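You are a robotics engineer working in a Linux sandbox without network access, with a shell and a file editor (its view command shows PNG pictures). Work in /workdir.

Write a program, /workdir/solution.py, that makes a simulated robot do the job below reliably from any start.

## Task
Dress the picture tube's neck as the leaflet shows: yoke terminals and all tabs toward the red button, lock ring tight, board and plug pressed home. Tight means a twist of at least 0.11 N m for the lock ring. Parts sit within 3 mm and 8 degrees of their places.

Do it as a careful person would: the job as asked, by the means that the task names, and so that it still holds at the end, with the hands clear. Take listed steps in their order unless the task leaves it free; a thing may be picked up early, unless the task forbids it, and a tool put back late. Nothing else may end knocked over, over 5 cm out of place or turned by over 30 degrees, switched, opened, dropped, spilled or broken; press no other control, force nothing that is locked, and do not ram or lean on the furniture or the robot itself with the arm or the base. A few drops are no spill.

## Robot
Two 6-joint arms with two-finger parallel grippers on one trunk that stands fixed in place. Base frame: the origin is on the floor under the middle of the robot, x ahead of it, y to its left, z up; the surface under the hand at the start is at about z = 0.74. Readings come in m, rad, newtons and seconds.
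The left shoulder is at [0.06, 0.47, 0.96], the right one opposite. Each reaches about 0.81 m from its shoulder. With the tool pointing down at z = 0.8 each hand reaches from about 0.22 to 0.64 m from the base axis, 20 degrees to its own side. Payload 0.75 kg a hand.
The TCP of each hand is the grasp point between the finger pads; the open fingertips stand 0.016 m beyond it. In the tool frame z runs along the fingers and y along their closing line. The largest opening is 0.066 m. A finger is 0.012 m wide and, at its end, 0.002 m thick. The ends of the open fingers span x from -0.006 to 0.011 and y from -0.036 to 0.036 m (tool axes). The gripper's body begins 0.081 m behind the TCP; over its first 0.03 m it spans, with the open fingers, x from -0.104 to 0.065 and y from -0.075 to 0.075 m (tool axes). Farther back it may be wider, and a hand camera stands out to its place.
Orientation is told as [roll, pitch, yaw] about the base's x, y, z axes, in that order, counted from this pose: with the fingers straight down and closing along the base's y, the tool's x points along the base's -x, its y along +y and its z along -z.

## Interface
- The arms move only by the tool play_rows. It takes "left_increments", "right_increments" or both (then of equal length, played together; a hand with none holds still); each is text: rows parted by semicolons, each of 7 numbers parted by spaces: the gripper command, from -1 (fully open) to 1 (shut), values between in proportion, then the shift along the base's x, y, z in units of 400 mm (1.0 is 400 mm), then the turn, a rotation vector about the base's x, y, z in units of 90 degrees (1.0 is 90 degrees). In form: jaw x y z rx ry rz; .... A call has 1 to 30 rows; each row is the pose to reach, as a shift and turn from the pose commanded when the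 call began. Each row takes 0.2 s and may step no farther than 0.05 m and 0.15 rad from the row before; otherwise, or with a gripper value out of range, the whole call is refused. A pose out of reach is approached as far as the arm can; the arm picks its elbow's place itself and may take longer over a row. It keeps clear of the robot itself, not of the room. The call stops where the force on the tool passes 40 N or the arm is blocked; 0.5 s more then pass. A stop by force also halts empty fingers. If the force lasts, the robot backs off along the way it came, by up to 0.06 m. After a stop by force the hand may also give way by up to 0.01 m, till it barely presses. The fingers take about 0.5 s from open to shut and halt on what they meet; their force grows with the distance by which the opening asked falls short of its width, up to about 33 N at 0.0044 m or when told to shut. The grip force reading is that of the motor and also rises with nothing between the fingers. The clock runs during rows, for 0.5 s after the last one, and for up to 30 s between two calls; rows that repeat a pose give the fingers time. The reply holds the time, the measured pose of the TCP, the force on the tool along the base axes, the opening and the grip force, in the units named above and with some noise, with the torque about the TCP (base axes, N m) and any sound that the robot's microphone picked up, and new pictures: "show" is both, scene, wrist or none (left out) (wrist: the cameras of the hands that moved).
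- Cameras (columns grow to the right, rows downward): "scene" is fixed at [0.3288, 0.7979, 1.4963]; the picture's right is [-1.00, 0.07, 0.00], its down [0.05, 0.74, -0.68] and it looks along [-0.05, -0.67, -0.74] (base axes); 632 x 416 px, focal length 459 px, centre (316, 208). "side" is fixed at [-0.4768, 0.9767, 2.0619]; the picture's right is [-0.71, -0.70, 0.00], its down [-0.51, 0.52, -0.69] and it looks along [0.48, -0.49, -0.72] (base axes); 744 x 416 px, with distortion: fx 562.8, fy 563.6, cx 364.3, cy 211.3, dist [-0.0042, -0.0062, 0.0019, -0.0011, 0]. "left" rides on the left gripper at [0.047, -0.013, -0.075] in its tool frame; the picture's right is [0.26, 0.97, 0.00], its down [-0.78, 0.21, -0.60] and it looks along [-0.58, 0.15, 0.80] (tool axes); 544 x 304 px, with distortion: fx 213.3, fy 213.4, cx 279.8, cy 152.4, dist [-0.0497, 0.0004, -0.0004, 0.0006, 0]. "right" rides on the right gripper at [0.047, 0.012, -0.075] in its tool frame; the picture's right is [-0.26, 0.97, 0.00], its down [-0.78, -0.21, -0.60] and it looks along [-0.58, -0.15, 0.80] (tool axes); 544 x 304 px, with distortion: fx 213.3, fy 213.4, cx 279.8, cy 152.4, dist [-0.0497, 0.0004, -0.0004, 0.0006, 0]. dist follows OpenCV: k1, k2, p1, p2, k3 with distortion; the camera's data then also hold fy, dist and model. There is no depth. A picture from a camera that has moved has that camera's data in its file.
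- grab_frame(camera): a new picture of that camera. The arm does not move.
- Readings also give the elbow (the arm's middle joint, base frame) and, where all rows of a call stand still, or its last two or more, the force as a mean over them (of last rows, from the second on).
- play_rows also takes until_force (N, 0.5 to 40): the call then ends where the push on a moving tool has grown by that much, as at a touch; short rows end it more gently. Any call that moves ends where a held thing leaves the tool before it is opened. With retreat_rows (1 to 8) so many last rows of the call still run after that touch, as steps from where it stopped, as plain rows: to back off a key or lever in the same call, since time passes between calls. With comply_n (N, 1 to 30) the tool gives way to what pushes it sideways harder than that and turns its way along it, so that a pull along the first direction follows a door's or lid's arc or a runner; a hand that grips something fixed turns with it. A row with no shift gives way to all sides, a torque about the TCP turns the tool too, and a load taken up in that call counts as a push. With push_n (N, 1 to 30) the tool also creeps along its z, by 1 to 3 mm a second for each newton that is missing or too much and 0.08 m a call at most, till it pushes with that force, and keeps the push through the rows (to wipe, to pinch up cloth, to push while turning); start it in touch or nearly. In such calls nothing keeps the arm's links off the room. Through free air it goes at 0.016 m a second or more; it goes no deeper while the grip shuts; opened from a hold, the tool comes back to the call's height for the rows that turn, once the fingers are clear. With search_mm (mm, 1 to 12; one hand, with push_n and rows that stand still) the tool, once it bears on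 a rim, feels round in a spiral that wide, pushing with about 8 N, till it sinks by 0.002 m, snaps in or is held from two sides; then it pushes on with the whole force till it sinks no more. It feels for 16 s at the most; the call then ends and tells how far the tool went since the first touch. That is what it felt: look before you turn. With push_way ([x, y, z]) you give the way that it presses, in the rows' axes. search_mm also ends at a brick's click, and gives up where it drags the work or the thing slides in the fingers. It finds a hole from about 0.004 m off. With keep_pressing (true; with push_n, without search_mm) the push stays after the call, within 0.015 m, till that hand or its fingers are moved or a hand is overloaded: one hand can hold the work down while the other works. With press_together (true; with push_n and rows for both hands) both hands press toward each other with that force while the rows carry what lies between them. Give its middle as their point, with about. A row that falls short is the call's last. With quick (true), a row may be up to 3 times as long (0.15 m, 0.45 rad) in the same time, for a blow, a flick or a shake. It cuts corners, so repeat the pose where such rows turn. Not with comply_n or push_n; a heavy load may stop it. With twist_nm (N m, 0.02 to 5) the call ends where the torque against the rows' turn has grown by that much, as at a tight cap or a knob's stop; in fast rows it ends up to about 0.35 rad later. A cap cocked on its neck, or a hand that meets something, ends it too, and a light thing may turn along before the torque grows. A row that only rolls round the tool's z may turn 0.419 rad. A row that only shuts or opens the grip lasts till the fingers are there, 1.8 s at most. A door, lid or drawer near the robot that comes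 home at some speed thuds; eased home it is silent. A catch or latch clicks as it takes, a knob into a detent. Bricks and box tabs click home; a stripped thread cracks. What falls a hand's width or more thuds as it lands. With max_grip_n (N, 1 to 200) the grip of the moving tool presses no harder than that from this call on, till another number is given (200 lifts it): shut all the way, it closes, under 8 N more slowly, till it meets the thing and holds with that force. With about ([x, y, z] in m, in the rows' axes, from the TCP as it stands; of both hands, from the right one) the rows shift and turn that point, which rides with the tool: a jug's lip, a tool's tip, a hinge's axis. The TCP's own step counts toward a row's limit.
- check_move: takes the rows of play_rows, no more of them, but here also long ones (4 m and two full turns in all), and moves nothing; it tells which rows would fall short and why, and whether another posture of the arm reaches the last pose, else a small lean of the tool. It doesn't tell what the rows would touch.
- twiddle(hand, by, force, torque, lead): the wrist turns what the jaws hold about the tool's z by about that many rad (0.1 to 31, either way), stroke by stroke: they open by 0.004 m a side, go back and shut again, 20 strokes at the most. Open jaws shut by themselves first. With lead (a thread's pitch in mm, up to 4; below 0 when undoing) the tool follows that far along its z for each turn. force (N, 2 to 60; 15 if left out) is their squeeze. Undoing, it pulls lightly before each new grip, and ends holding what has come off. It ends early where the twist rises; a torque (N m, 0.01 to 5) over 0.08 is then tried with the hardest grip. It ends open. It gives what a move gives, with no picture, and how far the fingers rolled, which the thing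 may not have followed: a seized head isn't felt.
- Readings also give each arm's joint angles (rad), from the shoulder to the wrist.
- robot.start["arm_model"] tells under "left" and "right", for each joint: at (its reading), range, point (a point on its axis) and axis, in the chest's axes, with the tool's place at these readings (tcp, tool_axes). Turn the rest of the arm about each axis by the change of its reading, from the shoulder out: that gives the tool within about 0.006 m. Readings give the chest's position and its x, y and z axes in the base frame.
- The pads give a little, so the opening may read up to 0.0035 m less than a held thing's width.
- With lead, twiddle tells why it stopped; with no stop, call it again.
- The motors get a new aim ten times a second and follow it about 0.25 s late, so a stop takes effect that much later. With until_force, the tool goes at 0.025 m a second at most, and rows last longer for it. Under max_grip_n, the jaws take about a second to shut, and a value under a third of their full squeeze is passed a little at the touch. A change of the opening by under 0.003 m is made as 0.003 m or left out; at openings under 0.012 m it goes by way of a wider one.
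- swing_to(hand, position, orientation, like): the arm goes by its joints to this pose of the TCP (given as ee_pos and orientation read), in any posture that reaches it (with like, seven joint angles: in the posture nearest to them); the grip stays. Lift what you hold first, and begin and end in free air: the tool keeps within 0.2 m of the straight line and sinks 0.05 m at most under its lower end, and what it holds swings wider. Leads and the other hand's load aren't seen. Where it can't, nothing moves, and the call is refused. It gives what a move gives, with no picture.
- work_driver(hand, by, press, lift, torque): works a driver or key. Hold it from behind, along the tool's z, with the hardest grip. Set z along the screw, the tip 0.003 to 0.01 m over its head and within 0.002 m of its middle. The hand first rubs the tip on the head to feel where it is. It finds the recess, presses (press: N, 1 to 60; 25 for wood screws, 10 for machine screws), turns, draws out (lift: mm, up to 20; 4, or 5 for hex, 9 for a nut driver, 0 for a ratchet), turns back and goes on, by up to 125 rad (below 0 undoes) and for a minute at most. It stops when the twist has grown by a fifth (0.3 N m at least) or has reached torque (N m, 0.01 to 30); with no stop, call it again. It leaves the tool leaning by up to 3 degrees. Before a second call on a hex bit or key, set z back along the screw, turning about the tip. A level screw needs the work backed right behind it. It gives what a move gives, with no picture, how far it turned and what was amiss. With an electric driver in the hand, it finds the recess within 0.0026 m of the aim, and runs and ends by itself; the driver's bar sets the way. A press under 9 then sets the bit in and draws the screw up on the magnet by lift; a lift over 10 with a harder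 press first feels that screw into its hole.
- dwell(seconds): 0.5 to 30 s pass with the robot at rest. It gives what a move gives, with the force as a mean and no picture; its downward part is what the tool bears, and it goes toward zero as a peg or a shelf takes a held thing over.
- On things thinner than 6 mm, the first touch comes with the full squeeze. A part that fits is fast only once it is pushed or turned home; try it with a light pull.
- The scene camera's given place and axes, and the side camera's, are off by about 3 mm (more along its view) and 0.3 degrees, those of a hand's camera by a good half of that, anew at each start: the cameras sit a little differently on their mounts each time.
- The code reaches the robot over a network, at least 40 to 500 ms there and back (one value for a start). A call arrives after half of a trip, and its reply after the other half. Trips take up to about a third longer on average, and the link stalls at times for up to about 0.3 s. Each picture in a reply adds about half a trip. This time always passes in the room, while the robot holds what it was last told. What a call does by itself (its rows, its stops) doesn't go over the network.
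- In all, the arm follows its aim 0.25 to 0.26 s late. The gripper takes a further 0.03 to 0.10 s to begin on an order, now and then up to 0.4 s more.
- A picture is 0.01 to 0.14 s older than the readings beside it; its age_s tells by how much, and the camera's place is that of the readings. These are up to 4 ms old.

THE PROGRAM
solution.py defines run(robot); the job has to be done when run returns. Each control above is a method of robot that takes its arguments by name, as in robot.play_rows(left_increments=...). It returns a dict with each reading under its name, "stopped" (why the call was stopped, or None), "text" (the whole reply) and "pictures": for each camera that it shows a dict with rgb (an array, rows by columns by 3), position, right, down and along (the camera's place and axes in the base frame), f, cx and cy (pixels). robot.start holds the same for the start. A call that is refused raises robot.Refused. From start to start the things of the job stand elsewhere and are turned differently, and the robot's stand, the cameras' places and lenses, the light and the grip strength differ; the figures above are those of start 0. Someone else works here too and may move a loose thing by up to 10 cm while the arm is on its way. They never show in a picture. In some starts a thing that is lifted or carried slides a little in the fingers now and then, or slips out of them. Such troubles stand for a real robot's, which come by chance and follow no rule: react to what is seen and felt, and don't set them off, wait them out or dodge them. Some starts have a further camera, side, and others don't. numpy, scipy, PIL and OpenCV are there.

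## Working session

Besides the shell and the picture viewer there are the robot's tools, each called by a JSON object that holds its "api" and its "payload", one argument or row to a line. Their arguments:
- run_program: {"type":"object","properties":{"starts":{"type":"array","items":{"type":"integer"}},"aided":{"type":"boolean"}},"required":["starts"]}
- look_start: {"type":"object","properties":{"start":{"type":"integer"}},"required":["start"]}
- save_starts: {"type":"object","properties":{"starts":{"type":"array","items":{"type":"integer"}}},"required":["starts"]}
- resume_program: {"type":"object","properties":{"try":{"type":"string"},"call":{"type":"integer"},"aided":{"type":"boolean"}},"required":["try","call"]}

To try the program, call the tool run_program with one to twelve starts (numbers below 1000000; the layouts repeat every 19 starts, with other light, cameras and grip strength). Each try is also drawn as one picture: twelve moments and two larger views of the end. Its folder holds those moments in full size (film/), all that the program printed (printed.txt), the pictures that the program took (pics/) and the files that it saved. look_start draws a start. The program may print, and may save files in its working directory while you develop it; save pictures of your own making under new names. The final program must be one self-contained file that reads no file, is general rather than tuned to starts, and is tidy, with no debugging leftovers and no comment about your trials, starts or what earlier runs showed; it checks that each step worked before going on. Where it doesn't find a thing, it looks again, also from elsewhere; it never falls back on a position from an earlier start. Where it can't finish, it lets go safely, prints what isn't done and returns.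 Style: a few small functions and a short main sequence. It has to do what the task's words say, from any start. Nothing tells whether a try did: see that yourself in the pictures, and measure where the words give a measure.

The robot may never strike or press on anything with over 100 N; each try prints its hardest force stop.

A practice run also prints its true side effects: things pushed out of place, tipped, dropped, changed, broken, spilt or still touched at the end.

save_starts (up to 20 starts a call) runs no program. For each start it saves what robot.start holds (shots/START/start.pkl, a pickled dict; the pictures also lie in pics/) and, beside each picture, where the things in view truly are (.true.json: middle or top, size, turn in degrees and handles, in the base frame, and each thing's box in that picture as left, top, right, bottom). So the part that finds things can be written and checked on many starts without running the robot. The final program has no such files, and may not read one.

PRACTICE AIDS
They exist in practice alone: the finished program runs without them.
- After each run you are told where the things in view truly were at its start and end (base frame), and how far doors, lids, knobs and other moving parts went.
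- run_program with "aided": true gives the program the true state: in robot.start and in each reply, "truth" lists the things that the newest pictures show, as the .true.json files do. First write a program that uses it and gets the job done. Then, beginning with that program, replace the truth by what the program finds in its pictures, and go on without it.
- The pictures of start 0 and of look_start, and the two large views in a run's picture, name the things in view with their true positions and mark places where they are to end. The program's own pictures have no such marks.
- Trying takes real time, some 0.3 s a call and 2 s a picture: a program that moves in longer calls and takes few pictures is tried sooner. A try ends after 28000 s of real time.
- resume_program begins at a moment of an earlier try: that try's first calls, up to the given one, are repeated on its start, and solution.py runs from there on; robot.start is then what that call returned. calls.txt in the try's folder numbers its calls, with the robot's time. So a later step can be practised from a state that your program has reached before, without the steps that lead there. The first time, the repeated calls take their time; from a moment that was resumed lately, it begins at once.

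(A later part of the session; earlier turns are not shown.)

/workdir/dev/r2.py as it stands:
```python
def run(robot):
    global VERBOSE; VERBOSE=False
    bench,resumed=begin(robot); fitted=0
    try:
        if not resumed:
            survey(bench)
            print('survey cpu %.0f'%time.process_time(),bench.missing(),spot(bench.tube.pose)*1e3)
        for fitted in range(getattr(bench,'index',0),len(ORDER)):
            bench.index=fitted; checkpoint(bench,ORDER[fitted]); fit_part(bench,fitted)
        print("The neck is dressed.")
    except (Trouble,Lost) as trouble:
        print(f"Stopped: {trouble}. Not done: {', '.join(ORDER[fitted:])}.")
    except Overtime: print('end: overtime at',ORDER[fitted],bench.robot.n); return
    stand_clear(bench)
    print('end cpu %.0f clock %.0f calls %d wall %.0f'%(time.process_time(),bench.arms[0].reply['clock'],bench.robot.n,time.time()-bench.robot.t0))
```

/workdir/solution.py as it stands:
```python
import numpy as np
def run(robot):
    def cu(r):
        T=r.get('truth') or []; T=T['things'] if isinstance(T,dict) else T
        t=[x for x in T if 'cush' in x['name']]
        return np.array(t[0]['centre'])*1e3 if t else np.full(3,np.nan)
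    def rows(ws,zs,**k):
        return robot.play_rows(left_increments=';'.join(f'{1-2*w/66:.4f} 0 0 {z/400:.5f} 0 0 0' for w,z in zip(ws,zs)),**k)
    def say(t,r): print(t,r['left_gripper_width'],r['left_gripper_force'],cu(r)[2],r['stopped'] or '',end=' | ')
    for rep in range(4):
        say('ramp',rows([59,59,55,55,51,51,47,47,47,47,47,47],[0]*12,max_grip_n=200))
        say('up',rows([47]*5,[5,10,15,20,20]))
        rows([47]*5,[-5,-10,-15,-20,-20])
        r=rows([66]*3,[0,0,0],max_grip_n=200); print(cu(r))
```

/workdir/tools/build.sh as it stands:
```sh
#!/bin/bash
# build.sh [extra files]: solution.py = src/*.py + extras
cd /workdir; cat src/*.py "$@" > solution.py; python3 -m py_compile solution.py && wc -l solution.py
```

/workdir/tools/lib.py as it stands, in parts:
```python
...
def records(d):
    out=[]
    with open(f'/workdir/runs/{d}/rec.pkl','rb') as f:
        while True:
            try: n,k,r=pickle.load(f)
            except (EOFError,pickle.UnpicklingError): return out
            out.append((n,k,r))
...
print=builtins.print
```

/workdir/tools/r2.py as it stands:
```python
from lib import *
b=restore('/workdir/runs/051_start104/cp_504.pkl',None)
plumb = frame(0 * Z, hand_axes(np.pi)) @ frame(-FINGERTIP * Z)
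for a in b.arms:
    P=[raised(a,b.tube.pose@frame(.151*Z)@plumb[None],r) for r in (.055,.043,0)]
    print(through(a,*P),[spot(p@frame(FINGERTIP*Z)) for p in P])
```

```bash
cd /workdir; grep -n -B16 -A10 "Setback" runs/065_start261/log.txt | cut -c1-170; echo; grep -n -B32 -A22 "Setback" runs/065_start262/log.txt | cut -c1-170
```

```text
99-blue ring left cost 0.08 lean 16 True [ 1.18  1.07  0.82 -0.24  1.05  0.64] cpu 183 717.2
100-   mark [-0.06  0.18 -0.34  0.25 -0.33  0.09] True 0.91
101-   mark [-0.05  0.14  0.07  0.02 -0.05  0.17] True 0.91
102-   width 0.0435 0.045 29.2 [ 0.75 -0.44  0.54  0.2  -0.11 -0.13]
103-   grip [0.87] 1 0.87 [-0.26 -0.04 -1.51  1.53 -0.21 -0.54] 0.0435
104-   grip [0.82 0.8 ] 2 0.8 [-0. -0. -0.  0. -0.  0.] 0.0435
105-   miss [ 0.1  -0.9   0.22 -0.21 -0.02 -0.1 ] shift [-0.12  0.02 -0.12]
106-   miss [ 0.17 -0.64 -0.92 -0.11  0.02 -0.  ] shift [-0.14 -0.06  0.25]
107-   entered [ 0.55 -1.04 -5.94 -0.97 -0.72 -0.05] share 0.82 tipped 1.0 [-3.1, 3.5, -1.8]
108-   down [-0.7   1.67  1.08 -0.01 -0.01  0.  ] 7.2 [-4.6, 3.7, -1.7]
109-   seated [ 0.25 -0.19  0.14] tilt 0.9 spin 5.0 [0.88 0.92]
110-   seated [ 0.28 -0.24 -0.24] tilt 0.9 spin 4.6 [0.88 0.92 0.91]
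111-   seated [ 0.28 -0.25 -0.23] tilt 1.1 spin 4.8 [0.88 0.92 0.91 0.88]
112-   seated [ 0.3  -0.24 -0.2 ] tilt 1.0 spin 4.6 [0.88 0.92 0.91 0.88 0.87]
113-   seated [ 0.36 -0.23 -0.28] tilt 1.0 spin 4.8 [0.88 0.92 0.91 0.88 0.87 0.89]
114-   seated [ 0.33 -0.21 -0.25] tilt 1.1 spin 4.7 [0.88 0.92 0.91 0.88 0.87 0.89 0.93]
115:Setback: the blue ring is not seen to sit right.
116-   examined blue ring [425.69 148.03 876.79] slant 2 [np.float64(0.97), np.float64(0.93), np.float64(0.95)]
117-blue ring left cost 0.57 lean 8 True [ 0.71  0.57  1.29  0.03  1.36 -2.45] cpu 218 841.3
118-   mark [-0.12 -0.04 -0.32  0.22 -0.29 -0.05] False 0.98
119-   mark [-0.1  -0.04 -0.44  0.48 -0.99 -0.11] False 0.96
120-   width 0.0435 0.045 29.6 [-0.13 -0.4   0.15  0.2   0.    0.1 ]
121-   grip [0.92] 1 0.92 [ 0.21  0.1  -1.    1.26 -0.79  0.09] 0.0435
122-   grip [0.92 0.92] 2 0.92 [-0. -0.  0. -0. -0.  0.] 0.0435
123-   miss [ 0.85 -0.74  1.65 -0.07 -0.01  0.03] shift [ 0.05  0.23 -0.41]
124-   grip [0.93 0.93] 2 0.93 [-0. -0.  0. -0. -0.  0.] 0.0435
125-   miss [-0.14  0.05 -1.43 -0.17 -0.11  0.02] shift [ 0.13  0.3  -0.24]

189-   examined board [509.66 -76.77 749.03] slant 0 [np.float64(0.76)]
190-   found board 0.42 [435.01 -46.66 748.  ] 4.737468401918505e-15
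191-   pads [np.float64(-0.49), np.float64(1.66)]
192-   examined board [435.38 -46.31 749.07] slant 1 [np.float64(0.74), np.float64(0.73), np.float64(0.77)]
193-board right cost 0.90 lean 45 True [ 0.61  0.84  1.49  1.15  0.77 -1.91] cpu 246 1362.8
194-   mark [ 0.04 -0.12 -0.61 -0.53 -0.17 -0.19] True 0.66
195-   mark [ 0.34 -0.19 -0.95 -0.35 -0.91 -0.13] True 0.65
196-   width 0.0448 0.046 28.6 [ 0.2   0.57 -0.16 -0.11  0.2  -0.31]
197-   grip [0.42 0.19 0.31 0.24 0.32] 5 0.42 [-0.72 -0.64  0.86  0.23 -1.94  0.56] 0.0448
198-   grip [0.5  0.18 0.15 0.36 0.46] 5 0.5 [-0.79 -0.82  2.04  0.58 -0.84  0.6 ] 0.0448
199-   miss [ 0.38  1.88  1.42 -0.96  0.22 -0.56] shift [ 0.25  1.78 -1.37]
200-   grip [0.52 0.17 0.24 0.51 0.51] 5 0.52 [-1.13 -0.21  2.23  0.94 -0.08  0.42] 0.0448
201-   miss [ 0.94 -0.2   0.56 -0.01  0.37 -0.72] shift [ 0.2   2.61 -1.97]
202-   miss [-0.73  3.33  1.19  0.02  0.16 -0.17] shift [-0.07  3.13 -1.91]
203-   miss [ 0.23 -0.18  0.05 -0.23 -0.21 -0.23] shift [ 0.04  3.53 -1.98]
204-   entered [-1.63  0.95 -3.52  0.14 -0.25 -0.64] share 0.19 tipped 0.5 [1.4, -0.3, 2.8]
205-   grip [0.19 0.15 0.41 0.24 0.21] 5 0.41 [-4.97 -0.02  0.31  0.97 -0.29  0.78] 0.0448
206-   miss [ 0.15 -0.14 -0.43  0.08  0.17  0.15] shift [-0. -0. -0.]
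207-   entered [ 1.62 -3.5   2.11 -1.27 -0.32 -1.37] share 0.21 tipped 1.4 [11.5, 14.1, 5.1]
208-   grip [0.42 0.21 0.16 0.43 0.19] 5 0.42 [2.14 0.06 3.05 1.   0.86 0.61] 0.0448
209-   miss [ 0.2  -0.82 -1.9   0.08  0.04  0.14] shift [-0.38 -1.01  0.32]
210-   miss [-0.48  1.14 -0.68  0.01 -0.12 -0.05] shift [-0. -0. -0.]
211-   miss [-0.57  1.42 -0.66  0.25 -0.18 -0.15] shift [-0. -0. -0.]
212-   miss [-0.38 -0.99 -0.24  0.04 -0.01 -0.07] shift [-0.28 -0.64  0.71]
213-   entered [-1.52 -0.82  0.91  0.27  0.49 -0.68] share 0.49 tipped 0.9 [-7.3, -7.0, -0.1]
214-   grip [0.5  0.23 0.2  0.3  0.37] 5 0.5 [-0.34 -0.02  0.88  0.36  0.76  0.14] 0.0448
215-   miss [ 0.12  1.18 -0.79  0.46 -0.    0.11] shift [-0. -0. -0.]
216-   miss [ 0.26  0.25 -1.31  0.08 -0.02  0.  ] shift [-0. -0. -0.]
217-   entered [ 1.23  1.    0.78 -0.04  0.01 -0.23] share 0.48 tipped 0.4 [-9.4, -9.7, 0.0]
218-   grip [0.5  0.25 0.2  0.29 0.43] 5 0.5 [-0.59 -0.07  1.02  0.08  0.38  0.11] 0.0448
219-   pads [np.float64(-0.47), np.float64(1.57)]
220-   examined board [268.43   0.52 748.28] slant 1 [np.float64(0.78), np.float64(0.71), np.float64(0.68)]
221:Setback: the board does not go on.
222-   pads [np.float64(1.56), np.float64(-0.44)]
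223-   examined board [268.32   0.52 748.29] slant 1 [np.float64(0.73), np.float64(0.75), np.float64(0.69)]
224-board left cost 0.15 lean 15 True [ 1.05  0.79  1.37  0.35  0.98 -1.66] cpu 308 1310.5
225-   mark [-0.21 -0.04 -0.44  0.46  0.08 -0.02] True 0.73
226-   mark [-0.1  -0.03 -0.34  0.49 -0.56  0.01] True 0.69
227-   width 0.0448 0.046 28.4 [ 0.45  0.07 -0.2   0.    0.26  0.43]
228-   grip [0.71] 1 0.71 [-0.04  0.35  0.61 -0.39  0.06  0.16] 0.0448
229-   grip [0.77] 1 0.77 [-0.43  0.01  0.52 -0.1  -0.76  0.16] 0.0448
230-   miss [-0.23  0.2   2.02  0.39 -0.6  -0.2 ] shift [ 0.06  0.53 -0.6 ]
231-   grip [0.76] 1 0.76 [-0.27  0.07  0.4  -0.12 -0.19 -0.01] 0.0448
232-   miss [-1.46 -0.25 -1.25  0.2  -0.11 -0.29] shift [-0.26  0.4  -0.6 ]
233-   miss [ 0.18 -0.29  0.53  0.15  0.09 -0.14] shift [ 0.16  0.35 -0.6 ]
234-   entered [ 0.13  1.06  3.1   0.69 -1.01 -0.23] share 0.82 tipped 1.3 [-2.6, 2.2, 8.0]
235-   grip [0.81] 1 0.81 [-0.5   0.07  0.62  0.08 -1.14 -0.07] 0.0448
236-   miss [ 0.21 -0.57  0.69  0.02 -0.06  0.07] shift [-0.61  0.37 -0.97]
237-   entered [ 3.92 -0.66  1.06  0.25 -0.85 -0.16] share 0.8 tipped 0.8 [3.2, -2.7, 11.6]
238-   grip [0.76] 1 0.76 [-0.46 -0.04  0.42  0.05 -0.58 -0.04] 0.0448
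239-   miss [-0.66  0.63  0.8   0.09  0.12 -0.03] shift [-0.19  0.15 -0.78]
240-   miss [-0.49  0.13 -0.62 -0.05 -0.   -0.03] shift [-0.82  0.3  -0.35]
241-   entered [ 3.53 -0.73 -7.58 -0.22 -0.53  0.01] share 0.73 tipped 0.3 [-3.2, 3.1, -1.1]
242-   down [ 3.85 -1.13  1.36 -0.25 -0.29 -0.14] -2.7 [-11.8, 11.0, -3.2]
243-   press 8 [5.4, -3.6, 15.9] [ 0.31 -0.34 -0.63] False
```

```bash
cd /workdir/tools; cat > tb.py <<'EOF'
from lib import *
for pat in sys.argv[1:]:
  for d in sorted(glob.glob(f'/workdir/runs/{pat}')):
    last=None; out=[]
    for i,(n,k,r) in enumerate(records(d.split('/')[-1])):
        if isinstance(r,str): continue
        T=r.get('truth') or []; T=T['things'] if isinstance(T,dict) else T
        t=[x for x in T if x['name']=='picture tube']
        if not t: continue
        c=np.r_[np.array(t[0]['centre'][:2])*1e3,t[0]['yaw']]
        if last is None: last=c0=c
        if abs(c-last).max()>=1: out.append(f'{i}:{np.round(c-c0).astype(int)}'); last=c
    if out: print(d[-12:],' '.join(out))
EOF
python tb.py '065_*' '064_*' '063_*'; grep -n "checkpoint" ../runs/065_start262/log.txt | tail -3
```

```text
065_start262 797:[ 0 -1  0] 799:[-1 -1  1] 801:[-3  2  2]
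152:== checkpoint 485 lock ring cpu 177
186:== checkpoint 734 board cpu 195
247:== checkpoint 943 plug cpu 316
```

```bash
cd /workdir; rm -f dev/resume.txt; tools/build.sh dev/rec.py dev/r2.py; rm -rf old/src_069; cp -r src old/src_069
```

```text
2329 solution.py
```

{"api": "run_program", "payload": {
  "starts": [255,264,265,266,267,268,269,270,271,272,275,280],
  "aided": true
}}

```text
start 255: the program ran to its end; ended at 1828 s after 821 calls; force stops 0; side effects: none; picture: runs/069_start255/film.png
truly, at the start (base frame, m): rubber cushion middle [0.285, 0.16, 0.759], turned -90.0 degrees; deflection yoke middle [0.384, 0.19, 0.791], turned -45.0 degrees; magnet ring middle [0.365, -0.31, 0.758], turned -90.0 degrees; magnet ring middle [0.29, 0.24, 0.758], turned 90.0 degrees; spacer ring middle [0.37, 0.315, 0.757], turned -90.0 degrees; magnet ring middle [0.28, -0.235, 0.758], turned -90.0 degrees; magnet ring middle [0.28, 0.315, 0.758], turned -90.0 degrees; spacer ring middle [0.285, -0.16, 0.757], turned -90.0 degrees; magnet ring middle [0.29, -0.31, 0.758], turned 90.0 degrees; magnet ring middle [0.365, -0.235, 0.758], turned -90.0 degrees; lock ring middle [0.37, -0.16, 0.754], turned -90.0 degrees; neck board middle [0.455, -0.18, 0.76], turned -90.0 degrees; spark gap plug middle [0.404, -0.335, 0.754], turned 92.0 degrees; picture tube middle [0.375, 0.0, 0.841], turned -90.0 degrees; tube job board middle [0.44, 0.0, 0.752], turned -90.0 degrees; tube leaflet middle [0.601, 0.0, 0.881], turned -90.0 degrees
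truly, at the end (base frame, m): rubber cushion middle [0.376, 0.0, 0.821], turned 74.0 degrees; deflection yoke middle [0.372, -0.001, 0.867], turned -88.0 degrees; magnet ring middle [0.37, -0.001, 0.868], turned -88.0 degrees; magnet ring middle [0.37, -0.001, 0.864], turned -88.0 degrees; spacer ring middle [0.375, -0.001, 0.882], turned -166.0 degrees; magnet ring middle [0.368, -0.001, 0.875], turned -89.0 degrees; magnet ring middle [0.37, -0.001, 0.879], turned -89.0 degrees; spacer ring middle [0.374, -0.001, 0.871], turned 92.0 degrees; magnet ring middle [0.369, 0.0, 0.886], turned -89.0 degrees; magnet ring middle [0.369, 0.0, 0.89], turned -90.0 degrees; lock ring middle [0.375, -0.001, 0.898], turned -74.0 degrees; neck board middle [0.375, 0.0, 0.935], turned -90.0 degrees; spark gap plug middle [0.375, 0.0, 0.951], turned 90.0 degrees; pocket torch middle [0.285, -0.685, 0.787], turned -86.0 degrees; valve carton middle [0.215, -0.685, 0.778], turned -86.0 degrees
The neck is dressed.
end cpu 226 clock 840 calls 821 wall 1836

start 264: the program ran to its end; ended at 1860 s after 976 calls; force stops 0; side effects: none; picture: runs/069_start264/film.png
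truly, at the start (base frame, m): rubber cushion middle [0.335, 0.31, 0.759], turned -90.0 degrees; deflection yoke middle [0.441, 0.365, 0.791], turned -92.0 degrees; magnet ring middle [0.415, -0.16, 0.758], turned -90.0 degrees; magnet ring middle [0.34, 0.39, 0.758], turned 90.0 degrees; spacer ring middle [0.42, 0.465, 0.757], turned -90.0 degrees; magnet ring middle [0.33, -0.085, 0.758], turned -90.0 degrees; magnet ring middle [0.33, 0.465, 0.758], turned -90.0 degrees; spacer ring middle [0.335, -0.01, 0.757], turned -90.0 degrees; magnet ring middle [0.34, -0.16, 0.758], turned 90.0 degrees; magnet ring middle [0.415, -0.085, 0.758], turned -90.0 degrees; lock ring middle [0.433, -0.019, 0.754], turned -109.0 degrees; neck board middle [0.505, -0.03, 0.76], turned -90.0 degrees; spark gap plug middle [0.471, -0.181, 0.754], turned 49.0 degrees; picture tube middle [0.425, 0.15, 0.841], turned -90.0 degrees; tube job board middle [0.49, 0.15, 0.752], turned -90.0 degrees; tube leaflet middle [0.651, 0.15, 0.881], turned -90.0 degrees
truly, at the end (base frame, m): rubber cushion middle [0.424, 0.15, 0.821], turned 108.0 degrees; deflection yoke middle [0.422, 0.15, 0.867], turned -89.0 degrees; magnet ring middle [0.419, 0.15, 0.868], turned -91.0 degrees; magnet ring middle [0.419, 0.151, 0.864], turned -91.0 degrees; spacer ring middle [0.425, 0.15, 0.882], turned 90.0 degrees; magnet ring middle [0.419, 0.15, 0.879], turned -89.0 degrees; magnet ring middle [0.419, 0.15, 0.875], turned -90.0 degrees; spacer ring middle [0.424, 0.15, 0.871], turned 91.0 degrees; magnet ring middle [0.418, 0.151, 0.89], turned -94.0 degrees; magnet ring middle [0.419, 0.15, 0.886], turned -90.0 degrees; lock ring middle [0.424, 0.15, 0.898], turned 101.0 degrees; neck board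 middle [0.425, 0.15, 0.935], turned -90.0 degrees; spark gap plug middle [0.425, 0.15, 0.951], turned 90.0 degrees; pocket torch middle [0.335, -0.535, 0.787], turned -86.0 degrees; valve carton middle [0.265, -0.535, 0.778], turned -86.0 degrees; screen cloth middle [0.543, -0.636, 0.76], its own corners [[0.427, -0.591, 0.741], [0.474, -0.71, 0.741], [0.608, -0.653, 0.741], [0.554, -0.535, 0.741]], 20% lying open
The neck is dressed.
end cpu 303 clock 1860 calls 976 wall 2025

start 265: the program ran to its end; ended at 1631 s after 883 calls; force stops 0; side effects: none; picture: runs/069_start265/film.png
truly, at the start (base frame, m): rubber cushion middle [0.285, 0.16, 0.759], turned -90.0 degrees; deflection yoke middle [0.402, 0.201, 0.791], turned 54.0 degrees; magnet ring middle [0.365, -0.31, 0.758], turned -90.0 degrees; magnet ring middle [0.29, 0.24, 0.758], turned 90.0 degrees; spacer ring middle [0.37, 0.315, 0.757], turned -90.0 degrees; magnet ring middle [0.28, -0.235, 0.758], turned -90.0 degrees; magnet ring middle [0.28, 0.315, 0.758], turned -90.0 degrees; spacer ring middle [0.285, -0.16, 0.757], turned -90.0 degrees; magnet ring middle [0.29, -0.31, 0.758], turned 90.0 degrees; magnet ring middle [0.365, -0.235, 0.758], turned -90.0 degrees; lock ring middle [0.393, -0.163, 0.754], turned 165.0 degrees; neck board middle [0.455, -0.18, 0.76], turned -90.0 degrees; spark gap plug middle [0.268, -0.285, 0.758], turned -156.0 degrees; picture tube middle [0.375, 0.0, 0.841], turned -90.0 degrees; tube job board middle [0.44, 0.0, 0.752], turned -90.0 degrees; tube leaflet middle [0.601, 0.0, 0.881], turned -90.0 degrees
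truly, at the end (base frame, m): rubber cushion middle [0.375, -0.001, 0.821], turned 99.0 degrees; deflection yoke middle [0.372, -0.001, 0.867], turned -90.0 degrees; magnet ring middle [0.37, -0.001, 0.864], turned -90.0 degrees; magnet ring middle [0.37, -0.001, 0.868], turned -90.0 degrees; spacer ring middle [0.375, 0.0, 0.882], turned 130.0 degrees; magnet ring middle [0.37, 0.0, 0.875], turned -91.0 degrees; magnet ring middle [0.37, 0.0, 0.879], turned -91.0 degrees; spacer ring middle [0.375, 0.0, 0.871], turned 100.0 degrees; magnet ring middle [0.37, 0.0, 0.89], turned -92.0 degrees; magnet ring middle [0.37, 0.0, 0.886], turned -92.0 degrees; lock ring middle [0.375, -0.001, 0.898], turned -168.0 degrees; neck board middle [0.375, 0.0, 0.935], turned -90.0 degrees; spark gap plug middle [0.375, 0.0, 0.951], turned 90.0 degrees; pocket torch middle [0.285, -0.685, 0.787], turned -86.0 degrees; valve carton middle [0.215, -0.685, 0.778], turned -86.0 degrees
The neck is dressed.
end cpu 301 clock 790 calls 883 wall 1926

start 266: the program ran to its end; ended at 1756 s after 854 calls; force stops 0; side effects: none; picture: runs/069_start266/film.png
truly, at the start (base frame, m): rubber cushion middle [0.335, 0.31, 0.759], turned -90.0 degrees; deflection yoke middle [0.467, 0.372, 0.791], turned -158.0 degrees; magnet ring middle [0.415, -0.16, 0.758], turned -90.0 degrees; magnet ring middle [0.34, 0.39, 0.758], turned 90.0 degrees; spacer ring middle [0.42, 0.465, 0.757], turned -90.0 degrees; magnet ring middle [0.33, -0.085, 0.758], turned -90.0 degrees; magnet ring middle [0.33, 0.465, 0.758], turned -90.0 degrees; spacer ring middle [0.335, -0.01, 0.757], turned -90.0 degrees; magnet ring middle [0.34, -0.16, 0.758], turned 90.0 degrees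; magnet ring middle [0.415, -0.085, 0.758], turned -90.0 degrees; lock ring middle [0.436, 0.011, 0.754], turned -136.0 degrees; neck board middle [0.505, -0.03, 0.76], turned -90.0 degrees; spark gap plug middle [0.378, -0.146, 0.754], turned 138.0 degrees; picture tube middle [0.425, 0.15, 0.841], turned -90.0 degrees; tube job board middle [0.49, 0.15, 0.752], turned -90.0 degrees; tube leaflet middle [0.651, 0.15, 0.881], turned -90.0 degrees
truly, at the end (base frame, m): rubber cushion middle [0.425, 0.15, 0.821], turned 88.0 degrees; deflection yoke middle [0.422, 0.15, 0.867], turned -90.0 degrees; magnet ring middle [0.419, 0.15, 0.868], turned -90.0 degrees; magnet ring middle [0.419, 0.15, 0.864], turned -90.0 degrees; spacer ring middle [0.425, 0.15, 0.871], turned 90.0 degrees; magnet ring middle [0.42, 0.15, 0.879], turned -91.0 degrees; magnet ring middle [0.419, 0.149, 0.875], turned -90.0 degrees; spacer ring middle [0.425, 0.149, 0.882], turned 104.0 degrees; magnet ring middle [0.42, 0.15, 0.89], turned -92.0 degrees; magnet ring middle [0.42, 0.15, 0.886], turned -92.0 degrees; lock ring middle [0.425, 0.15, 0.898], turned 35.0 degrees; neck board middle [0.425, 0.15, 0.935], turned -90.0 degrees; spark gap plug middle [0.425, 0.15, 0.951], turned 90.0 degrees; pocket torch middle [0.335, -0.535, 0.787], turned -86.0 degrees; valve carton middle [0.265, -0.535, 0.778], turned -86.0 degrees
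The neck is dressed.
end cpu 347 clock 1756 calls 854 wall 2034

start 267: the program ran to its end; ended at 1996 s after 922 calls; force stops 0; side effects: none; picture: runs/069_start267/film.png
truly, at the start (base frame, m): rubber cushion middle [0.335, 0.26, 0.759], turned -90.0 degrees; deflection yoke middle [0.478, 0.297, 0.791], turned -19.0 degrees; magnet ring middle [0.415, -0.21, 0.758], turned -90.0 degrees; magnet ring middle [0.34, 0.34, 0.758], turned 90.0 degrees; spacer ring middle [0.42, 0.415, 0.757], turned -90.0 degrees; magnet ring middle [0.33, -0.135, 0.758], turned -90.0 degrees; magnet ring middle [0.33, 0.415, 0.758], turned -90.0 degrees; spacer ring middle [0.335, -0.06, 0.757], turned -90.0 degrees; magnet ring middle [0.34, -0.21, 0.758], turned 90.0 degrees; magnet ring middle [0.415, -0.135, 0.758], turned -90.0 degrees; lock ring middle [0.42, -0.06, 0.754], turned -90.0 degrees; neck board middle [0.492, -0.087, 0.76], turned -45.0 degrees; spark gap plug middle [0.456, -0.162, 0.754], turned 141.0 degrees; picture tube middle [0.425, 0.1, 0.841], turned -90.0 degrees; tube job board middle [0.49, 0.1, 0.752], turned -90.0 degrees; tube leaflet middle [0.651, 0.1, 0.881], turned -90.0 degrees
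truly, at the end (base frame, m): rubber cushion middle [0.424, 0.1, 0.821], turned 27.0 degrees; deflection yoke middle [0.422, 0.1, 0.867], turned -89.0 degrees; magnet ring middle [0.419, 0.1, 0.868], turned -88.0 degrees; magnet ring middle [0.419, 0.1, 0.864], turned -89.0 degrees; spacer ring middle [0.425, 0.101, 0.871], turned 106.0 degrees; magnet ring middle [0.419, 0.1, 0.879], turned -88.0 degrees; magnet ring middle [0.419, 0.1, 0.875], turned -88.0 degrees; spacer ring middle [0.424, 0.101, 0.882], turned -176.0 degrees; magnet ring middle [0.419, 0.1, 0.886], turned -89.0 degrees; magnet ring middle [0.419, 0.1, 0.89], turned -90.0 degrees; lock ring middle [0.424, 0.101, 0.898], turned 172.0 degrees; neck board middle [0.425, 0.1, 0.935], turned -90.0 degrees; spark gap plug middle [0.425, 0.101, 0.952], turned 90.0 degrees; pocket torch middle [0.335, -0.585, 0.787], turned -86.0 degrees; valve carton middle [0.265, -0.585, 0.778], turned -86.0 degrees
Setback: the cushion has slipped out of the fingers.
The neck is dressed.
end cpu 322 clock 1876 calls 922 wall 2086

start 268: the program ran to its end; ended at 1784 s after 864 calls; force stops 0; side effects: none; picture: runs/069_start268/film.png
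truly, at the start (base frame, m): rubber cushion middle [0.285, 0.26, 0.759], turned -90.0 degrees; deflection yoke middle [0.466, 0.405, 0.791], turned -177.0 degrees; magnet ring middle [0.365, -0.21, 0.758], turned -90.0 degrees; magnet ring middle [0.29, 0.34, 0.758], turned 90.0 degrees; spacer ring middle [0.37, 0.415, 0.757], turned -90.0 degrees; magnet ring middle [0.28, -0.135, 0.758], turned -90.0 degrees; magnet ring middle [0.28, 0.415, 0.758], turned -90.0 degrees; spacer ring middle [0.285, -0.06, 0.757], turned -90.0 degrees; magnet ring middle [0.29, -0.21, 0.758], turned 90.0 degrees; magnet ring middle [0.365, -0.135, 0.758], turned -90.0 degrees; lock ring middle [0.419, -0.043, 0.754], turned -99.0 degrees; neck board middle [0.431, -0.109, 0.76], turned -86.0 degrees; spark gap plug middle [0.293, -0.273, 0.746], turned 99.0 degrees; picture tube middle [0.375, 0.1, 0.841], turned -90.0 degrees; tube job board middle [0.44, 0.1, 0.752], turned -90.0 degrees; tube leaflet middle [0.601, 0.1, 0.881], turned -90.0 degrees
truly, at the end (base frame, m): rubber cushion middle [0.375, 0.099, 0.821], turned -50.0 degrees; deflection yoke middle [0.372, 0.1, 0.867], turned -89.0 degrees; magnet ring middle [0.369, 0.1, 0.868], turned -89.0 degrees; magnet ring middle [0.369, 0.1, 0.864], turned -89.0 degrees; spacer ring middle [0.375, 0.1, 0.871], turned 91.0 degrees; magnet ring middle [0.369, 0.1, 0.879], turned -89.0 degrees; magnet ring middle [0.37, 0.1, 0.875], turned -89.0 degrees; spacer ring middle [0.374, 0.1, 0.882], turned 45.0 degrees; magnet ring middle [0.369, 0.1, 0.89], turned -91.0 degrees; magnet ring middle [0.369, 0.1, 0.886], turned -90.0 degrees; lock ring middle [0.375, 0.1, 0.898], turned 67.0 degrees; neck board middle [0.375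, 0.1, 0.935], turned -90.0 degrees; spark gap plug middle [0.375, 0.1, 0.951], turned -90.0 degrees; pocket torch middle [0.285, -0.585, 0.787], turned -86.0 degrees; valve carton middle [0.215, -0.585, 0.778], turned -86.0 degrees; screen cloth middle [0.493, -0.686, 0.76], its own corners [[0.377, -0.641, 0.741], [0.424, -0.76, 0.741], [0.558, -0.703, 0.741], [0.504, -0.585, 0.741]], 20% lying open
Setback: the spacer has slipped out of the fingers.
Setback: the fingers did not close on the spacer.
Setback: the right arm does not get to its place.
Setback: the fingers did not close on the plug.
The neck is dressed.
end cpu 296 clock 1479 calls 864 wall 2002

start 269: the program ran to its end; ended at 1410 s after 761 calls; force stops 0; side effects: none; picture: runs/069_start269/film.png
truly, at the start (base frame, m): rubber cushion middle [0.285, 0.16, 0.759], turned -90.0 degrees; deflection yoke middle [0.41, 0.233, 0.791], turned -5.0 degrees; magnet ring middle [0.365, -0.31, 0.758], turned -90.0 degrees; magnet ring middle [0.29, 0.24, 0.758], turned 90.0 degrees; spacer ring middle [0.37, 0.315, 0.757], turned -90.0 degrees; magnet ring middle [0.28, -0.235, 0.758], turned -90.0 degrees; magnet ring middle [0.28, 0.315, 0.758], turned -90.0 degrees; spacer ring middle [0.285, -0.16, 0.757], turned -90.0 degrees; magnet ring middle [0.29, -0.31, 0.758], turned 90.0 degrees; magnet ring middle [0.365, -0.235, 0.758], turned -90.0 degrees; lock ring middle [0.253, -0.091, 0.754], turned -146.0 degrees; neck board middle [0.428, -0.135, 0.76], turned -94.0 degrees; spark gap plug middle [0.356, -0.357, 0.754], turned 158.0 degrees; picture tube middle [0.375, 0.0, 0.841], turned -90.0 degrees; tube job board middle [0.44, 0.0, 0.752], turned -90.0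 degrees; tube leaflet middle [0.601, 0.0, 0.881], turned -90.0 degrees
truly, at the end (base frame, m): rubber cushion middle [0.375, 0.001, 0.821], turned 104.0 degrees; deflection yoke middle [0.372, -0.001, 0.867], turned -90.0 degrees; magnet ring middle [0.37, 0.0, 0.864], turned -90.0 degrees; magnet ring middle [0.369, -0.001, 0.868], turned -87.0 degrees; spacer ring middle [0.375, 0.0, 0.882], turned 80.0 degrees; magnet ring middle [0.37, -0.001, 0.875], turned -89.0 degrees; magnet ring middle [0.37, -0.001, 0.879], turned -89.0 degrees; spacer ring middle [0.374, -0.001, 0.871], turned 74.0 degrees; magnet ring middle [0.37, -0.001, 0.886], turned -90.0 degrees; magnet ring middle [0.37, -0.001, 0.89], turned -91.0 degrees; lock ring middle [0.375, -0.001, 0.898], turned 32.0 degrees; neck board middle [0.375, 0.0, 0.935], turned -91.0 degrees; spark gap plug middle [0.375, 0.0, 0.952], turned 89.0 degrees; pocket torch middle [0.285, -0.685, 0.787], turned -86.0 degrees; valve carton middle [0.215, -0.685, 0.778], turned -86.0 degrees
Setback: the fingers did not close on the spacer.
The neck is dressed.
end cpu 213 clock 709 calls 761 wall 1608

start 270: the program ran to its end; ended at 1653 s after 838 calls; force stops 0; side effects: none; picture: runs/069_start270/film.png
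truly, at the start (base frame, m): rubber cushion middle [0.285, 0.36, 0.759], turned -90.0 degrees; deflection yoke middle [0.426, 0.416, 0.791], turned 31.0 degrees; magnet ring middle [0.365, -0.11, 0.758], turned -90.0 degrees; magnet ring middle [0.29, 0.44, 0.758], turned 90.0 degrees; spacer ring middle [0.37, 0.515, 0.757], turned -90.0 degrees; magnet ring middle [0.28, -0.035, 0.758], turned -90.0 degrees; magnet ring middle [0.28, 0.515, 0.758], turned -90.0 degrees; spacer ring middle [0.285, 0.04, 0.757], turned -90.0 degrees; magnet ring middle [0.29, -0.11, 0.758], turned 90.0 degrees; magnet ring middle [0.365, -0.035, 0.758], turned -90.0 degrees; lock ring middle [0.37, 0.04, 0.754], turned -90.0 degrees; neck board middle [0.437, 0.005, 0.76], turned 132.0 degrees; spark gap plug middle [0.38, -0.143, 0.754], turned -82.0 degrees; picture tube middle [0.375, 0.2, 0.841], turned -90.0 degrees; tube job board middle [0.44, 0.2, 0.752], turned -90.0 degrees; tube leaflet middle [0.601, 0.2, 0.881], turned -90.0 degrees
truly, at the end (base frame, m): rubber cushion middle [0.375, 0.2, 0.821], turned 111.0 degrees; deflection yoke middle [0.372, 0.2, 0.867], turned -89.0 degrees; magnet ring middle [0.37, 0.201, 0.868], turned -90.0 degrees; magnet ring middle [0.37, 0.2, 0.864], turned -90.0 degrees; spacer ring middle [0.375, 0.201, 0.871], turned -18.0 degrees; magnet ring middle [0.37, 0.201, 0.875], turned -89.0 degrees; magnet ring middle [0.37, 0.201, 0.879], turned -90.0 degrees; spacer ring middle [0.375, 0.201, 0.882], turned 108.0 degrees; magnet ring middle [0.37, 0.2, 0.89], turned -91.0 degrees; magnet ring middle [0.37, 0.2, 0.886], turned -87.0 degrees; lock ring middle [0.375, 0.2, 0.898], turned 70.0 degrees; neck board middle [0.375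, 0.2, 0.935], turned -91.0 degrees; spark gap plug middle [0.375, 0.2, 0.952], turned 89.0 degrees; pocket torch middle [0.285, -0.485, 0.787], turned -86.0 degrees; valve carton middle [0.215, -0.485, 0.778], turned -86.0 degrees; screen cloth middle [0.493, -0.586, 0.76], its own corners [[0.377, -0.541, 0.741], [0.424, -0.66, 0.741], [0.558, -0.603, 0.741], [0.505, -0.485, 0.741]], 20% lying open
Setback: the blue ring is not seen to sit right.
Setback: the yellow ring cannot be set down as it is held.
The neck is dressed.
end cpu 328 clock 1653 calls 838 wall 1970

start 271: the program ran to its end; ended at 1773 s after 893 calls; force stops 0; side effects: none; picture: runs/069_start271/film.png
truly, at the start (base frame, m): rubber cushion middle [0.285, 0.16, 0.759], turned -90.0 degrees; deflection yoke middle [0.377, 0.228, 0.791], turned -142.0 degrees; magnet ring middle [0.365, -0.31, 0.758], turned -90.0 degrees; magnet ring middle [0.29, 0.24, 0.758], turned 90.0 degrees; spacer ring middle [0.37, 0.315, 0.757], turned -90.0 degrees; magnet ring middle [0.28, -0.235, 0.758], turned -90.0 degrees; magnet ring middle [0.28, 0.315, 0.758], turned -90.0 degrees; spacer ring middle [0.285, -0.16, 0.757], turned -90.0 degrees; magnet ring middle [0.29, -0.31, 0.758], turned 90.0 degrees; magnet ring middle [0.365, -0.235, 0.758], turned -90.0 degrees; lock ring middle [0.257, -0.042, 0.754], turned -116.0 degrees; neck board middle [0.434, -0.176, 0.76], turned 104.0 degrees; spark gap plug middle [0.341, -0.388, 0.746], turned -11.0 degrees; picture tube middle [0.375, 0.0, 0.841], turned -90.0 degrees; tube job board middle [0.44, 0.0, 0.752], turned -90.0 degrees; tube leaflet middle [0.601, 0.0, 0.881], turned -90.0 degrees
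truly, at the end (base frame, m): rubber cushion middle [0.375, -0.001, 0.821], turned -31.0 degrees; deflection yoke middle [0.372, 0.0, 0.867], turned -91.0 degrees; magnet ring middle [0.369, 0.0, 0.864], turned -91.0 degrees; magnet ring middle [0.369, 0.0, 0.868], turned -91.0 degrees; spacer ring middle [0.374, -0.001, 0.882], turned 131.0 degrees; magnet ring middle [0.369, 0.0, 0.875], turned -93.0 degrees; magnet ring middle [0.37, 0.0, 0.879], turned -93.0 degrees; spacer ring middle [0.375, 0.0, 0.871], turned 86.0 degrees; magnet ring middle [0.369, 0.001, 0.89], turned -95.0 degrees; magnet ring middle [0.369, 0.001, 0.886], turned -94.0 degrees; lock ring middle [0.374, 0.0, 0.898], turned 73.0 degrees; neck board middle [0.375, 0.0, 0.935], turned -90.0 degrees; spark gap plug middle [0.375, 0.0, 0.952], turned -90.0 degrees; pocket torch middle [0.285, -0.685, 0.787], turned -86.0 degrees; valve carton middle [0.215, -0.685, 0.778], turned -86.0 degrees
Setback: the blue ring is not seen to sit right.
Setback: the fingers did not close on the lock ring.
The neck is dressed.
end cpu 252 clock 1564 calls 893 wall 1894

start 272: the program ran to its end; ended at 1780 s after 885 calls; force stops 0; side effects: none; picture: runs/069_start272/film.png
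truly, at the start (base frame, m): rubber cushion middle [0.285, 0.16, 0.759], turned -90.0 degrees; deflection yoke middle [0.446, 0.374, 0.789], turned 120.0 degrees; magnet ring middle [0.365, -0.31, 0.758], turned -90.0 degrees; magnet ring middle [0.29, 0.24, 0.758], turned 90.0 degrees; spacer ring middle [0.37, 0.315, 0.757], turned -90.0 degrees; magnet ring middle [0.28, -0.235, 0.758], turned -90.0 degrees; magnet ring middle [0.28, 0.315, 0.758], turned -90.0 degrees; spacer ring middle [0.285, -0.16, 0.757], turned -90.0 degrees; magnet ring middle [0.29, -0.31, 0.758], turned 90.0 degrees; magnet ring middle [0.365, -0.235, 0.758], turned -90.0 degrees; lock ring middle [0.253, -0.019, 0.754], turned -53.0 degrees; neck board middle [0.458, -0.21, 0.76], turned 41.0 degrees; spark gap plug middle [0.423, -0.344, 0.754], turned -179.0 degrees; picture tube middle [0.375, 0.0, 0.841], turned -90.0 degrees; tube job board middle [0.44, 0.0, 0.752], turned -90.0 degrees; tube leaflet middle [0.601, 0.0, 0.881], turned -90.0 degrees
truly, at the end (base frame, m): rubber cushion middle [0.376, 0.0, 0.821], turned 44.0 degrees; deflection yoke middle [0.372, -0.001, 0.867], turned -89.0 degrees; magnet ring middle [0.37, 0.0, 0.864], turned -89.0 degrees; magnet ring middle [0.37, 0.0, 0.868], turned -89.0 degrees; spacer ring middle [0.374, -0.001, 0.882], turned 179.0 degrees; magnet ring middle [0.369, -0.001, 0.875], turned -90.0 degrees; magnet ring middle [0.369, -0.001, 0.879], turned -90.0 degrees; magnet ring middle [0.369, -0.001, 0.886], turned -91.0 degrees; magnet ring middle [0.369, -0.002, 0.89], turned -90.0 degrees; lock ring middle [0.375, -0.001, 0.898], turned 50.0 degrees; neck board middle [0.375, 0.0, 0.935], turned -91.0 degrees; spark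 gap plug middle [0.375, 0.0, 0.951], turned 90.0 degrees; pocket torch middle [0.285, -0.685, 0.787], turned -86.0 degrees; valve carton middle [0.215, -0.685, 0.778], turned -86.0 degrees
Setback: the yellow ring has slipped out of the fingers.
The neck is dressed.
end cpu 262 clock 1168 calls 885 wall 1942

start 275: the program ran to its end; ended at 1363 s after 747 calls; force stops 0; side effects: none; picture: runs/069_start275/film.png
truly, at the start (base frame, m): rubber cushion middle [0.285, 0.16, 0.759], turned -90.0 degrees; deflection yoke middle [0.369, 0.166, 0.791], turned 81.0 degrees; magnet ring middle [0.365, -0.31, 0.758], turned -90.0 degrees; magnet ring middle [0.29, 0.24, 0.758], turned 90.0 degrees; spacer ring middle [0.37, 0.315, 0.757], turned -90.0 degrees; magnet ring middle [0.28, -0.235, 0.758], turned -90.0 degrees; magnet ring middle [0.28, 0.315, 0.758], turned -90.0 degrees; spacer ring middle [0.285, -0.16, 0.757], turned -90.0 degrees; magnet ring middle [0.29, -0.31, 0.758], turned 90.0 degrees; magnet ring middle [0.365, -0.235, 0.758], turned -90.0 degrees; lock ring middle [0.257, -0.051, 0.754], turned -167.0 degrees; neck board middle [0.454, -0.212, 0.76], turned 73.0 degrees; spark gap plug middle [0.331, -0.366, 0.751], turned 0.0 degrees; picture tube middle [0.375, 0.0, 0.841], turned -90.0 degrees; tube job board middle [0.44, 0.0, 0.752], turned -90.0 degrees; tube leaflet middle [0.601, 0.0, 0.881], turned -90.0 degrees
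truly, at the end (base frame, m): rubber cushion middle [0.376, 0.0, 0.821], turned -150.0 degrees; deflection yoke middle [0.373, -0.001, 0.867], turned -89.0 degrees; magnet ring middle [0.37, -0.001, 0.864], turned -89.0 degrees; magnet ring middle [0.37, -0.001, 0.868], turned -89.0 degrees; spacer ring middle [0.375, -0.001, 0.871], turned 134.0 degrees; magnet ring middle [0.369, -0.001, 0.875], turned -89.0 degrees; magnet ring middle [0.369, -0.001, 0.879], turned -90.0 degrees; spacer ring middle [0.375, -0.001, 0.882], turned 90.0 degrees; magnet ring middle [0.369, -0.001, 0.89], turned -90.0 degrees; magnet ring middle [0.369, -0.001, 0.886], turned -90.0 degrees; lock ring middle [0.375, -0.001, 0.898], turned 36.0 degrees; neck board middle [0.375, 0.0, 0.935], turned -91.0 degrees; spark gap plug middle [0.375, 0.0, 0.952], turned 89.0 degrees; pocket torch middle [0.285, -0.685, 0.787], turned -86.0 degrees; valve carton middle [0.215, -0.685, 0.778], turned -86.0 degrees
The neck is dressed.
end cpu 213 clock 653 calls 747 wall 1574

start 280: the program ran to its end; ended at 1746 s after 913 calls; force stops 0; side effects: none; picture: runs/069_start280/film.png
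truly, at the start (base frame, m): rubber cushion middle [0.335, 0.31, 0.759], turned -90.0 degrees; deflection yoke middle [0.433, 0.378, 0.791], turned 81.0 degrees; magnet ring middle [0.415, -0.16, 0.758], turned -90.0 degrees; magnet ring middle [0.34, 0.39, 0.758], turned 90.0 degrees; spacer ring middle [0.42, 0.465, 0.757], turned -90.0 degrees; magnet ring middle [0.33, -0.085, 0.758], turned -90.0 degrees; magnet ring middle [0.33, 0.465, 0.758], turned -90.0 degrees; spacer ring middle [0.335, -0.01, 0.757], turned -90.0 degrees; magnet ring middle [0.34, -0.16, 0.758], turned 90.0 degrees; magnet ring middle [0.415, -0.085, 0.758], turned -90.0 degrees; lock ring middle [0.561, -0.096, 0.754], turned 6.0 degrees; neck board middle [0.464, 0.003, 0.76], turned -169.0 degrees; spark gap plug middle [0.378, -0.221, 0.75], turned -138.0 degrees; picture tube middle [0.425, 0.15, 0.841], turned -90.0 degrees; tube job board middle [0.49, 0.15, 0.752], turned -90.0 degrees; tube leaflet middle [0.651, 0.15, 0.881], turned -90.0 degrees
truly, at the end (base frame, m): rubber cushion middle [0.425, 0.15, 0.821], turned 121.0 degrees; deflection yoke middle [0.422, 0.15, 0.867], turned -90.0 degrees; magnet ring middle [0.418, 0.15, 0.868], turned -88.0 degrees; magnet ring middle [0.418, 0.15, 0.864], turned -88.0 degrees; spacer ring middle [0.424, 0.151, 0.871], turned 92.0 degrees; magnet ring middle [0.419, 0.149, 0.879], turned -89.0 degrees; magnet ring middle [0.418, 0.15, 0.875], turned -88.0 degrees; spacer ring middle [0.424, 0.15, 0.882], turned 107.0 degrees; magnet ring middle [0.419, 0.15, 0.89], turned -90.0 degrees; magnet ring middle [0.419, 0.15, 0.886], turned -90.0 degrees; lock ring middle [0.425, 0.15, 0.898], turned -25.0 degrees; neck board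 middle [0.425, 0.15, 0.935], turned -90.0 degrees; spark gap plug middle [0.425, 0.149, 0.951], turned 90.0 degrees; pocket torch middle [0.335, -0.535, 0.787], turned -86.0 degrees; valve carton middle [0.265, -0.535, 0.778], turned -86.0 degrees
Setback: the red ring is not where it was.
The neck is dressed.
end cpu 377 clock 1746 calls 913 wall 2067
```

```bash
cd /workdir; grep -h -B1 "did not close" runs/069_start*/log.txt | cut -c1-150; grep -c "did not close" runs/06[2345]_start*/log.txt | grep -v ":0"; cd tools; cat > gw.py <<'EOF'
from lib import *
import collections
for pat in sys.argv[1:]:
  stats=[]
  for d in sorted(glob.glob(f'/workdir/runs/{pat}_start*')):
    R=records(d.split('/')[-1]); jaw={'left':-1,'right':-1}
    for i,(n,k,r) in enumerate(R[:-1]):
        if isinstance(r,str) or n!='play_rows': continue
        arm='left' if 'left_increments' in k else 'right'; j=float(k[arm+'_increments'].split()[0])
        if j!=jaw[arm] and not isinstance(R[i+1][2],str) and not isinstance(R[i-1][2],str):
            nx=R[i+1]; 
            same=nx[0]!='play_rows' or arm+'_increments' not in nx[1] or float(nx[1][arm+'_increments'].split()[0])==j
            w,w2=r[arm+'_gripper_width'],nx[2].get(arm+'_gripper_width',np.nan)
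            if same: stats.append((j==1,abs(w-w2)*1e3,r['clock']-R[i-1][2]['clock']))
            if same and abs(w-w2)>.003: print(d[-3:],i,'jaw %.2f'%j,R[i-1][2][arm+'_gripper_width'],w,r[arm+'_gripper_force'],w2,'dt %.1f'%stats[-1][2])
            if j==1 and r[arm+'_gripper_force']<20: print(d[-3:],i,'weak',R[i-1][2][arm+'_gripper_width'],w,r[arm+'_gripper_force'],'dt %.1f'%(r['clock']-R[i-1][2]['clock']),r['stopped'])
        jaw[arm]=j
  s=np.array(stats); print(pat,len(s),'median dt shut',np.median(s[s[:,0]==1,2]),'open',np.median(s[s[:,0]==0,2]))
EOF
python gw.py 065 069
```

```text
   width 0.0036 0.0414 30.3 [ 0.12  0.34 -0.94 -0.17  0.01 -0.12]
Setback: the fingers did not close on the spacer.
--
   width 0.0 0.02 23.4 [ 2.45  2.72 -4.56  0.23  0.91  0.53]
Setback: the fingers did not close on the plug.
--
   width 0.0227 0.0414 32.4 [ 0.31 -0.46  0.03  0.12 -0.24  1.42]
Setback: the fingers did not close on the spacer.
--
   stroke 166 True rolled 166 [1.0, -2.5, 13.2] [-0.03, -0.14, 0.1] 0.0398 tip 896.5 [('defl', [0.373, 0.001, 0.867], -90.0, 0), ('lock', [0.375, 0.00
Setback: the fingers did not close on the lock ring.
runs/064_start249/log.txt:1Traceback (most recent call last):
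  File "/workdir/tools/gw.py", line 14, in <module>
    if same: stats.append((j==1,abs(w-w2)*1e3,r['clock']-R[i-1][2]['clock']))
                                                         ~~~~~~~~~^^^^^^^^^
KeyError: 'clock'
```

```bash
cd /workdir; grep -h -B9 -A6 "did not close" runs/069_start26[89]/log.txt | cut -c1-150;  cd tools; sed -i "s/r\['clock'\]-R\[i-1\]\[2\]\['clock'\]/r['clock']-R[i-1][2].get('clock',np.nan)/g; s/np.median/np.nanmedian/g; s/R\[i-1\]\[2\]\[arm+'_gripper_width'\]/R[i-1][2].get(arm+'_gripper_width')/g" gw.py; python gw.py 065 069
```

```text
   grip [0.65 0.64 0.38 0.11 0.05 0.36] 35 0.7 [-1.21  0.09 -1.05 -5.28 -4.24  3.42] 0.0394
  [360] STOP swing_to stopped (left hand): the held thing left the tool; the commanded pose is now the measured one
Setback: the spacer has slipped out of the fingers.
   found spacer 0.44 [ 422.44 -140.93  756.  ] 6.884653825886583e-16
   examined spacer [ 422.26 -140.22  758.16] slant 29 [np.float64(0.91), np.float64(0.87), np.float64(0.96)]
spacer right cost 0.51 lean 32 True [ 0.73  0.74  1.43 -0.03  1.01  2.25] cpu 177 785.6
   mark [ 0.   -0.08 -0.02 -0.07 -0.17 -0.  ] False 0.9
   mark [-0.   -0.15 -0.05 -0.12 -0.24 -0.  ] False 0.9
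   width 0.0036 0.0414 30.3 [ 0.12  0.34 -0.94 -0.17  0.01 -0.12]
Setback: the fingers did not close on the spacer.
   lost spacer 0.04020742914809439
   shifted board 13.739401805627663
   shifted yellow ring 17.53615996582209
   examined spacer [ 404.55 -138.51  758.14] slant 30 [np.float64(0.94), np.float64(0.89), np.float64(0.95)]
spacer right cost 0.61 lean 32 True [0.58 0.84 1.31 0.43 1.26 2.86] cpu 185 842.8
   mark [ 0.09 -0.06 -0.   -0.02  0.07  0.  ] False 0.86
--
   press 20 [-5.3, -7.9, 15.5] [ 0.94  0.2  -2.55] True
   home [-2.5, -3.1, 20.4] (-82, -373, -189, 9, 90)
== checkpoint 797 plug cpu 265
   direct inf ferry inf 48 269.061072703
   tipping 2.8178538005405103 269.243272299
plug right cost 2.82 lean 75 False [0.47 0.44 2.17 0.48 0.77 2.84] cpu 269 1643.1
   mark [-0.15  0.19  0.02  0.44 -0.27  2.12] True 0.77
   mark [-0.04  0.21  0.1   0.34 -0.01  0.08] True 0.76
   width 0.0 0.02 23.4 [ 2.45  2.72 -4.56  0.23  0.91  0.53]
Setback: the fingers did not close on the plug.
   lost plug 0.1399689337230391
   found plug 0.45 [ 283.24 -291.32  754.  ] 59.98578265783239
   examined plug [ 286.91 -293.71  750.  ] slant 90 [np.float64(0.91), np.float64(0.94), np.float64(0.93)]
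plug right cost 0.42 lean 60 True [ 0.74  0.61  1.9  -0.1   1.14 -0.14] cpu 290 1702.0
   mark [ 0.06  0.28 -0.19  0.58 -0.07 -0.12] False 0.84
   mark [ 0.12  0.22 -0.19  0.38 -0.21 -0.17] False 0.93
--
   miss [ 0.35 -0.12 -1.48 -0.02 -0.27 -0.16] shift [ 0.35 -0.05  0.24]
   entered [ 1.4   0.44 -4.43  0.68  0.18  0.29] share 0.85 tipped 0.7 [-8.1, 12.3, -1.8]
   down [-0.15 -0.41 -1.84 -0.04 -0.14 -0.26] 6.1 [-2.1, 3.1, -1.7]
   seated [-0.07  0.37  0.8 ] tilt 0.3 spin 1.5 [0.9  0.92]
== checkpoint 210 spacer cpu 108
spacer left cost 0.00 lean 8 True [ 0.51  0.39  2.15 -0.2   0.57  1.28] cpu 108 410.8
   mark [ 0.05  0.29 -0.63  0.12  0.17  0.  ] True 0.97
   mark [-0.01  0.12 -0.03 -0.    0.02  0.  ] True 0.95
   width 0.0227 0.0414 32.4 [ 0.31 -0.46  0.03  0.12 -0.24  1.42]
Setback: the fingers did not close on the spacer.
   shifted spacer 31.660645182445688
   examined spacer [365.09 325.62 753.5 ] slant 17 [np.float64(0.98), np.float64(0.89), np.float64(0.88)]
   examined spacer [ 284.54 -162.76  755.87] slant 1 [np.float64(0.98), np.float64(0.97), np.float64(0.93)]
spacer right cost 0.05 lean 8 True [ 0.9   0.53  1.88  0.15  0.84 -2.79] cpu 120 463.1
   mark [-0.06 -0.08 -0.18  0.05 -0.11  0.  ] True 0.98
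   mark [-0.07 -0.09  0.03 -0.32 -0.42 -0.  ] True 0.89
253 82 weak None 0.0 15.5 dt nan None
253 178 weak None 0.0 2.8 dt nan None
254 85 jaw -0.42 0.066 0.0382 3.5 0.0464 dt 1.9
255 87 weak None 0.0 0.0 dt nan None
258 80 weak None 0.0374 5.8 dt nan None
259 85 weak None 0.0 18.9 dt nan None
259 127 weak None 0.0382 4.3 dt nan None
065 783 median dt shut 1.5 open 1.5
266 86 jaw -0.42 0.0508 0.0442 0.1 0.0479 dt 2.1
267 83 jaw -0.42 0.0504 0.0478 2.3 0.0444 dt 2.2
069 808 median dt shut 1.5 open 1.5
```

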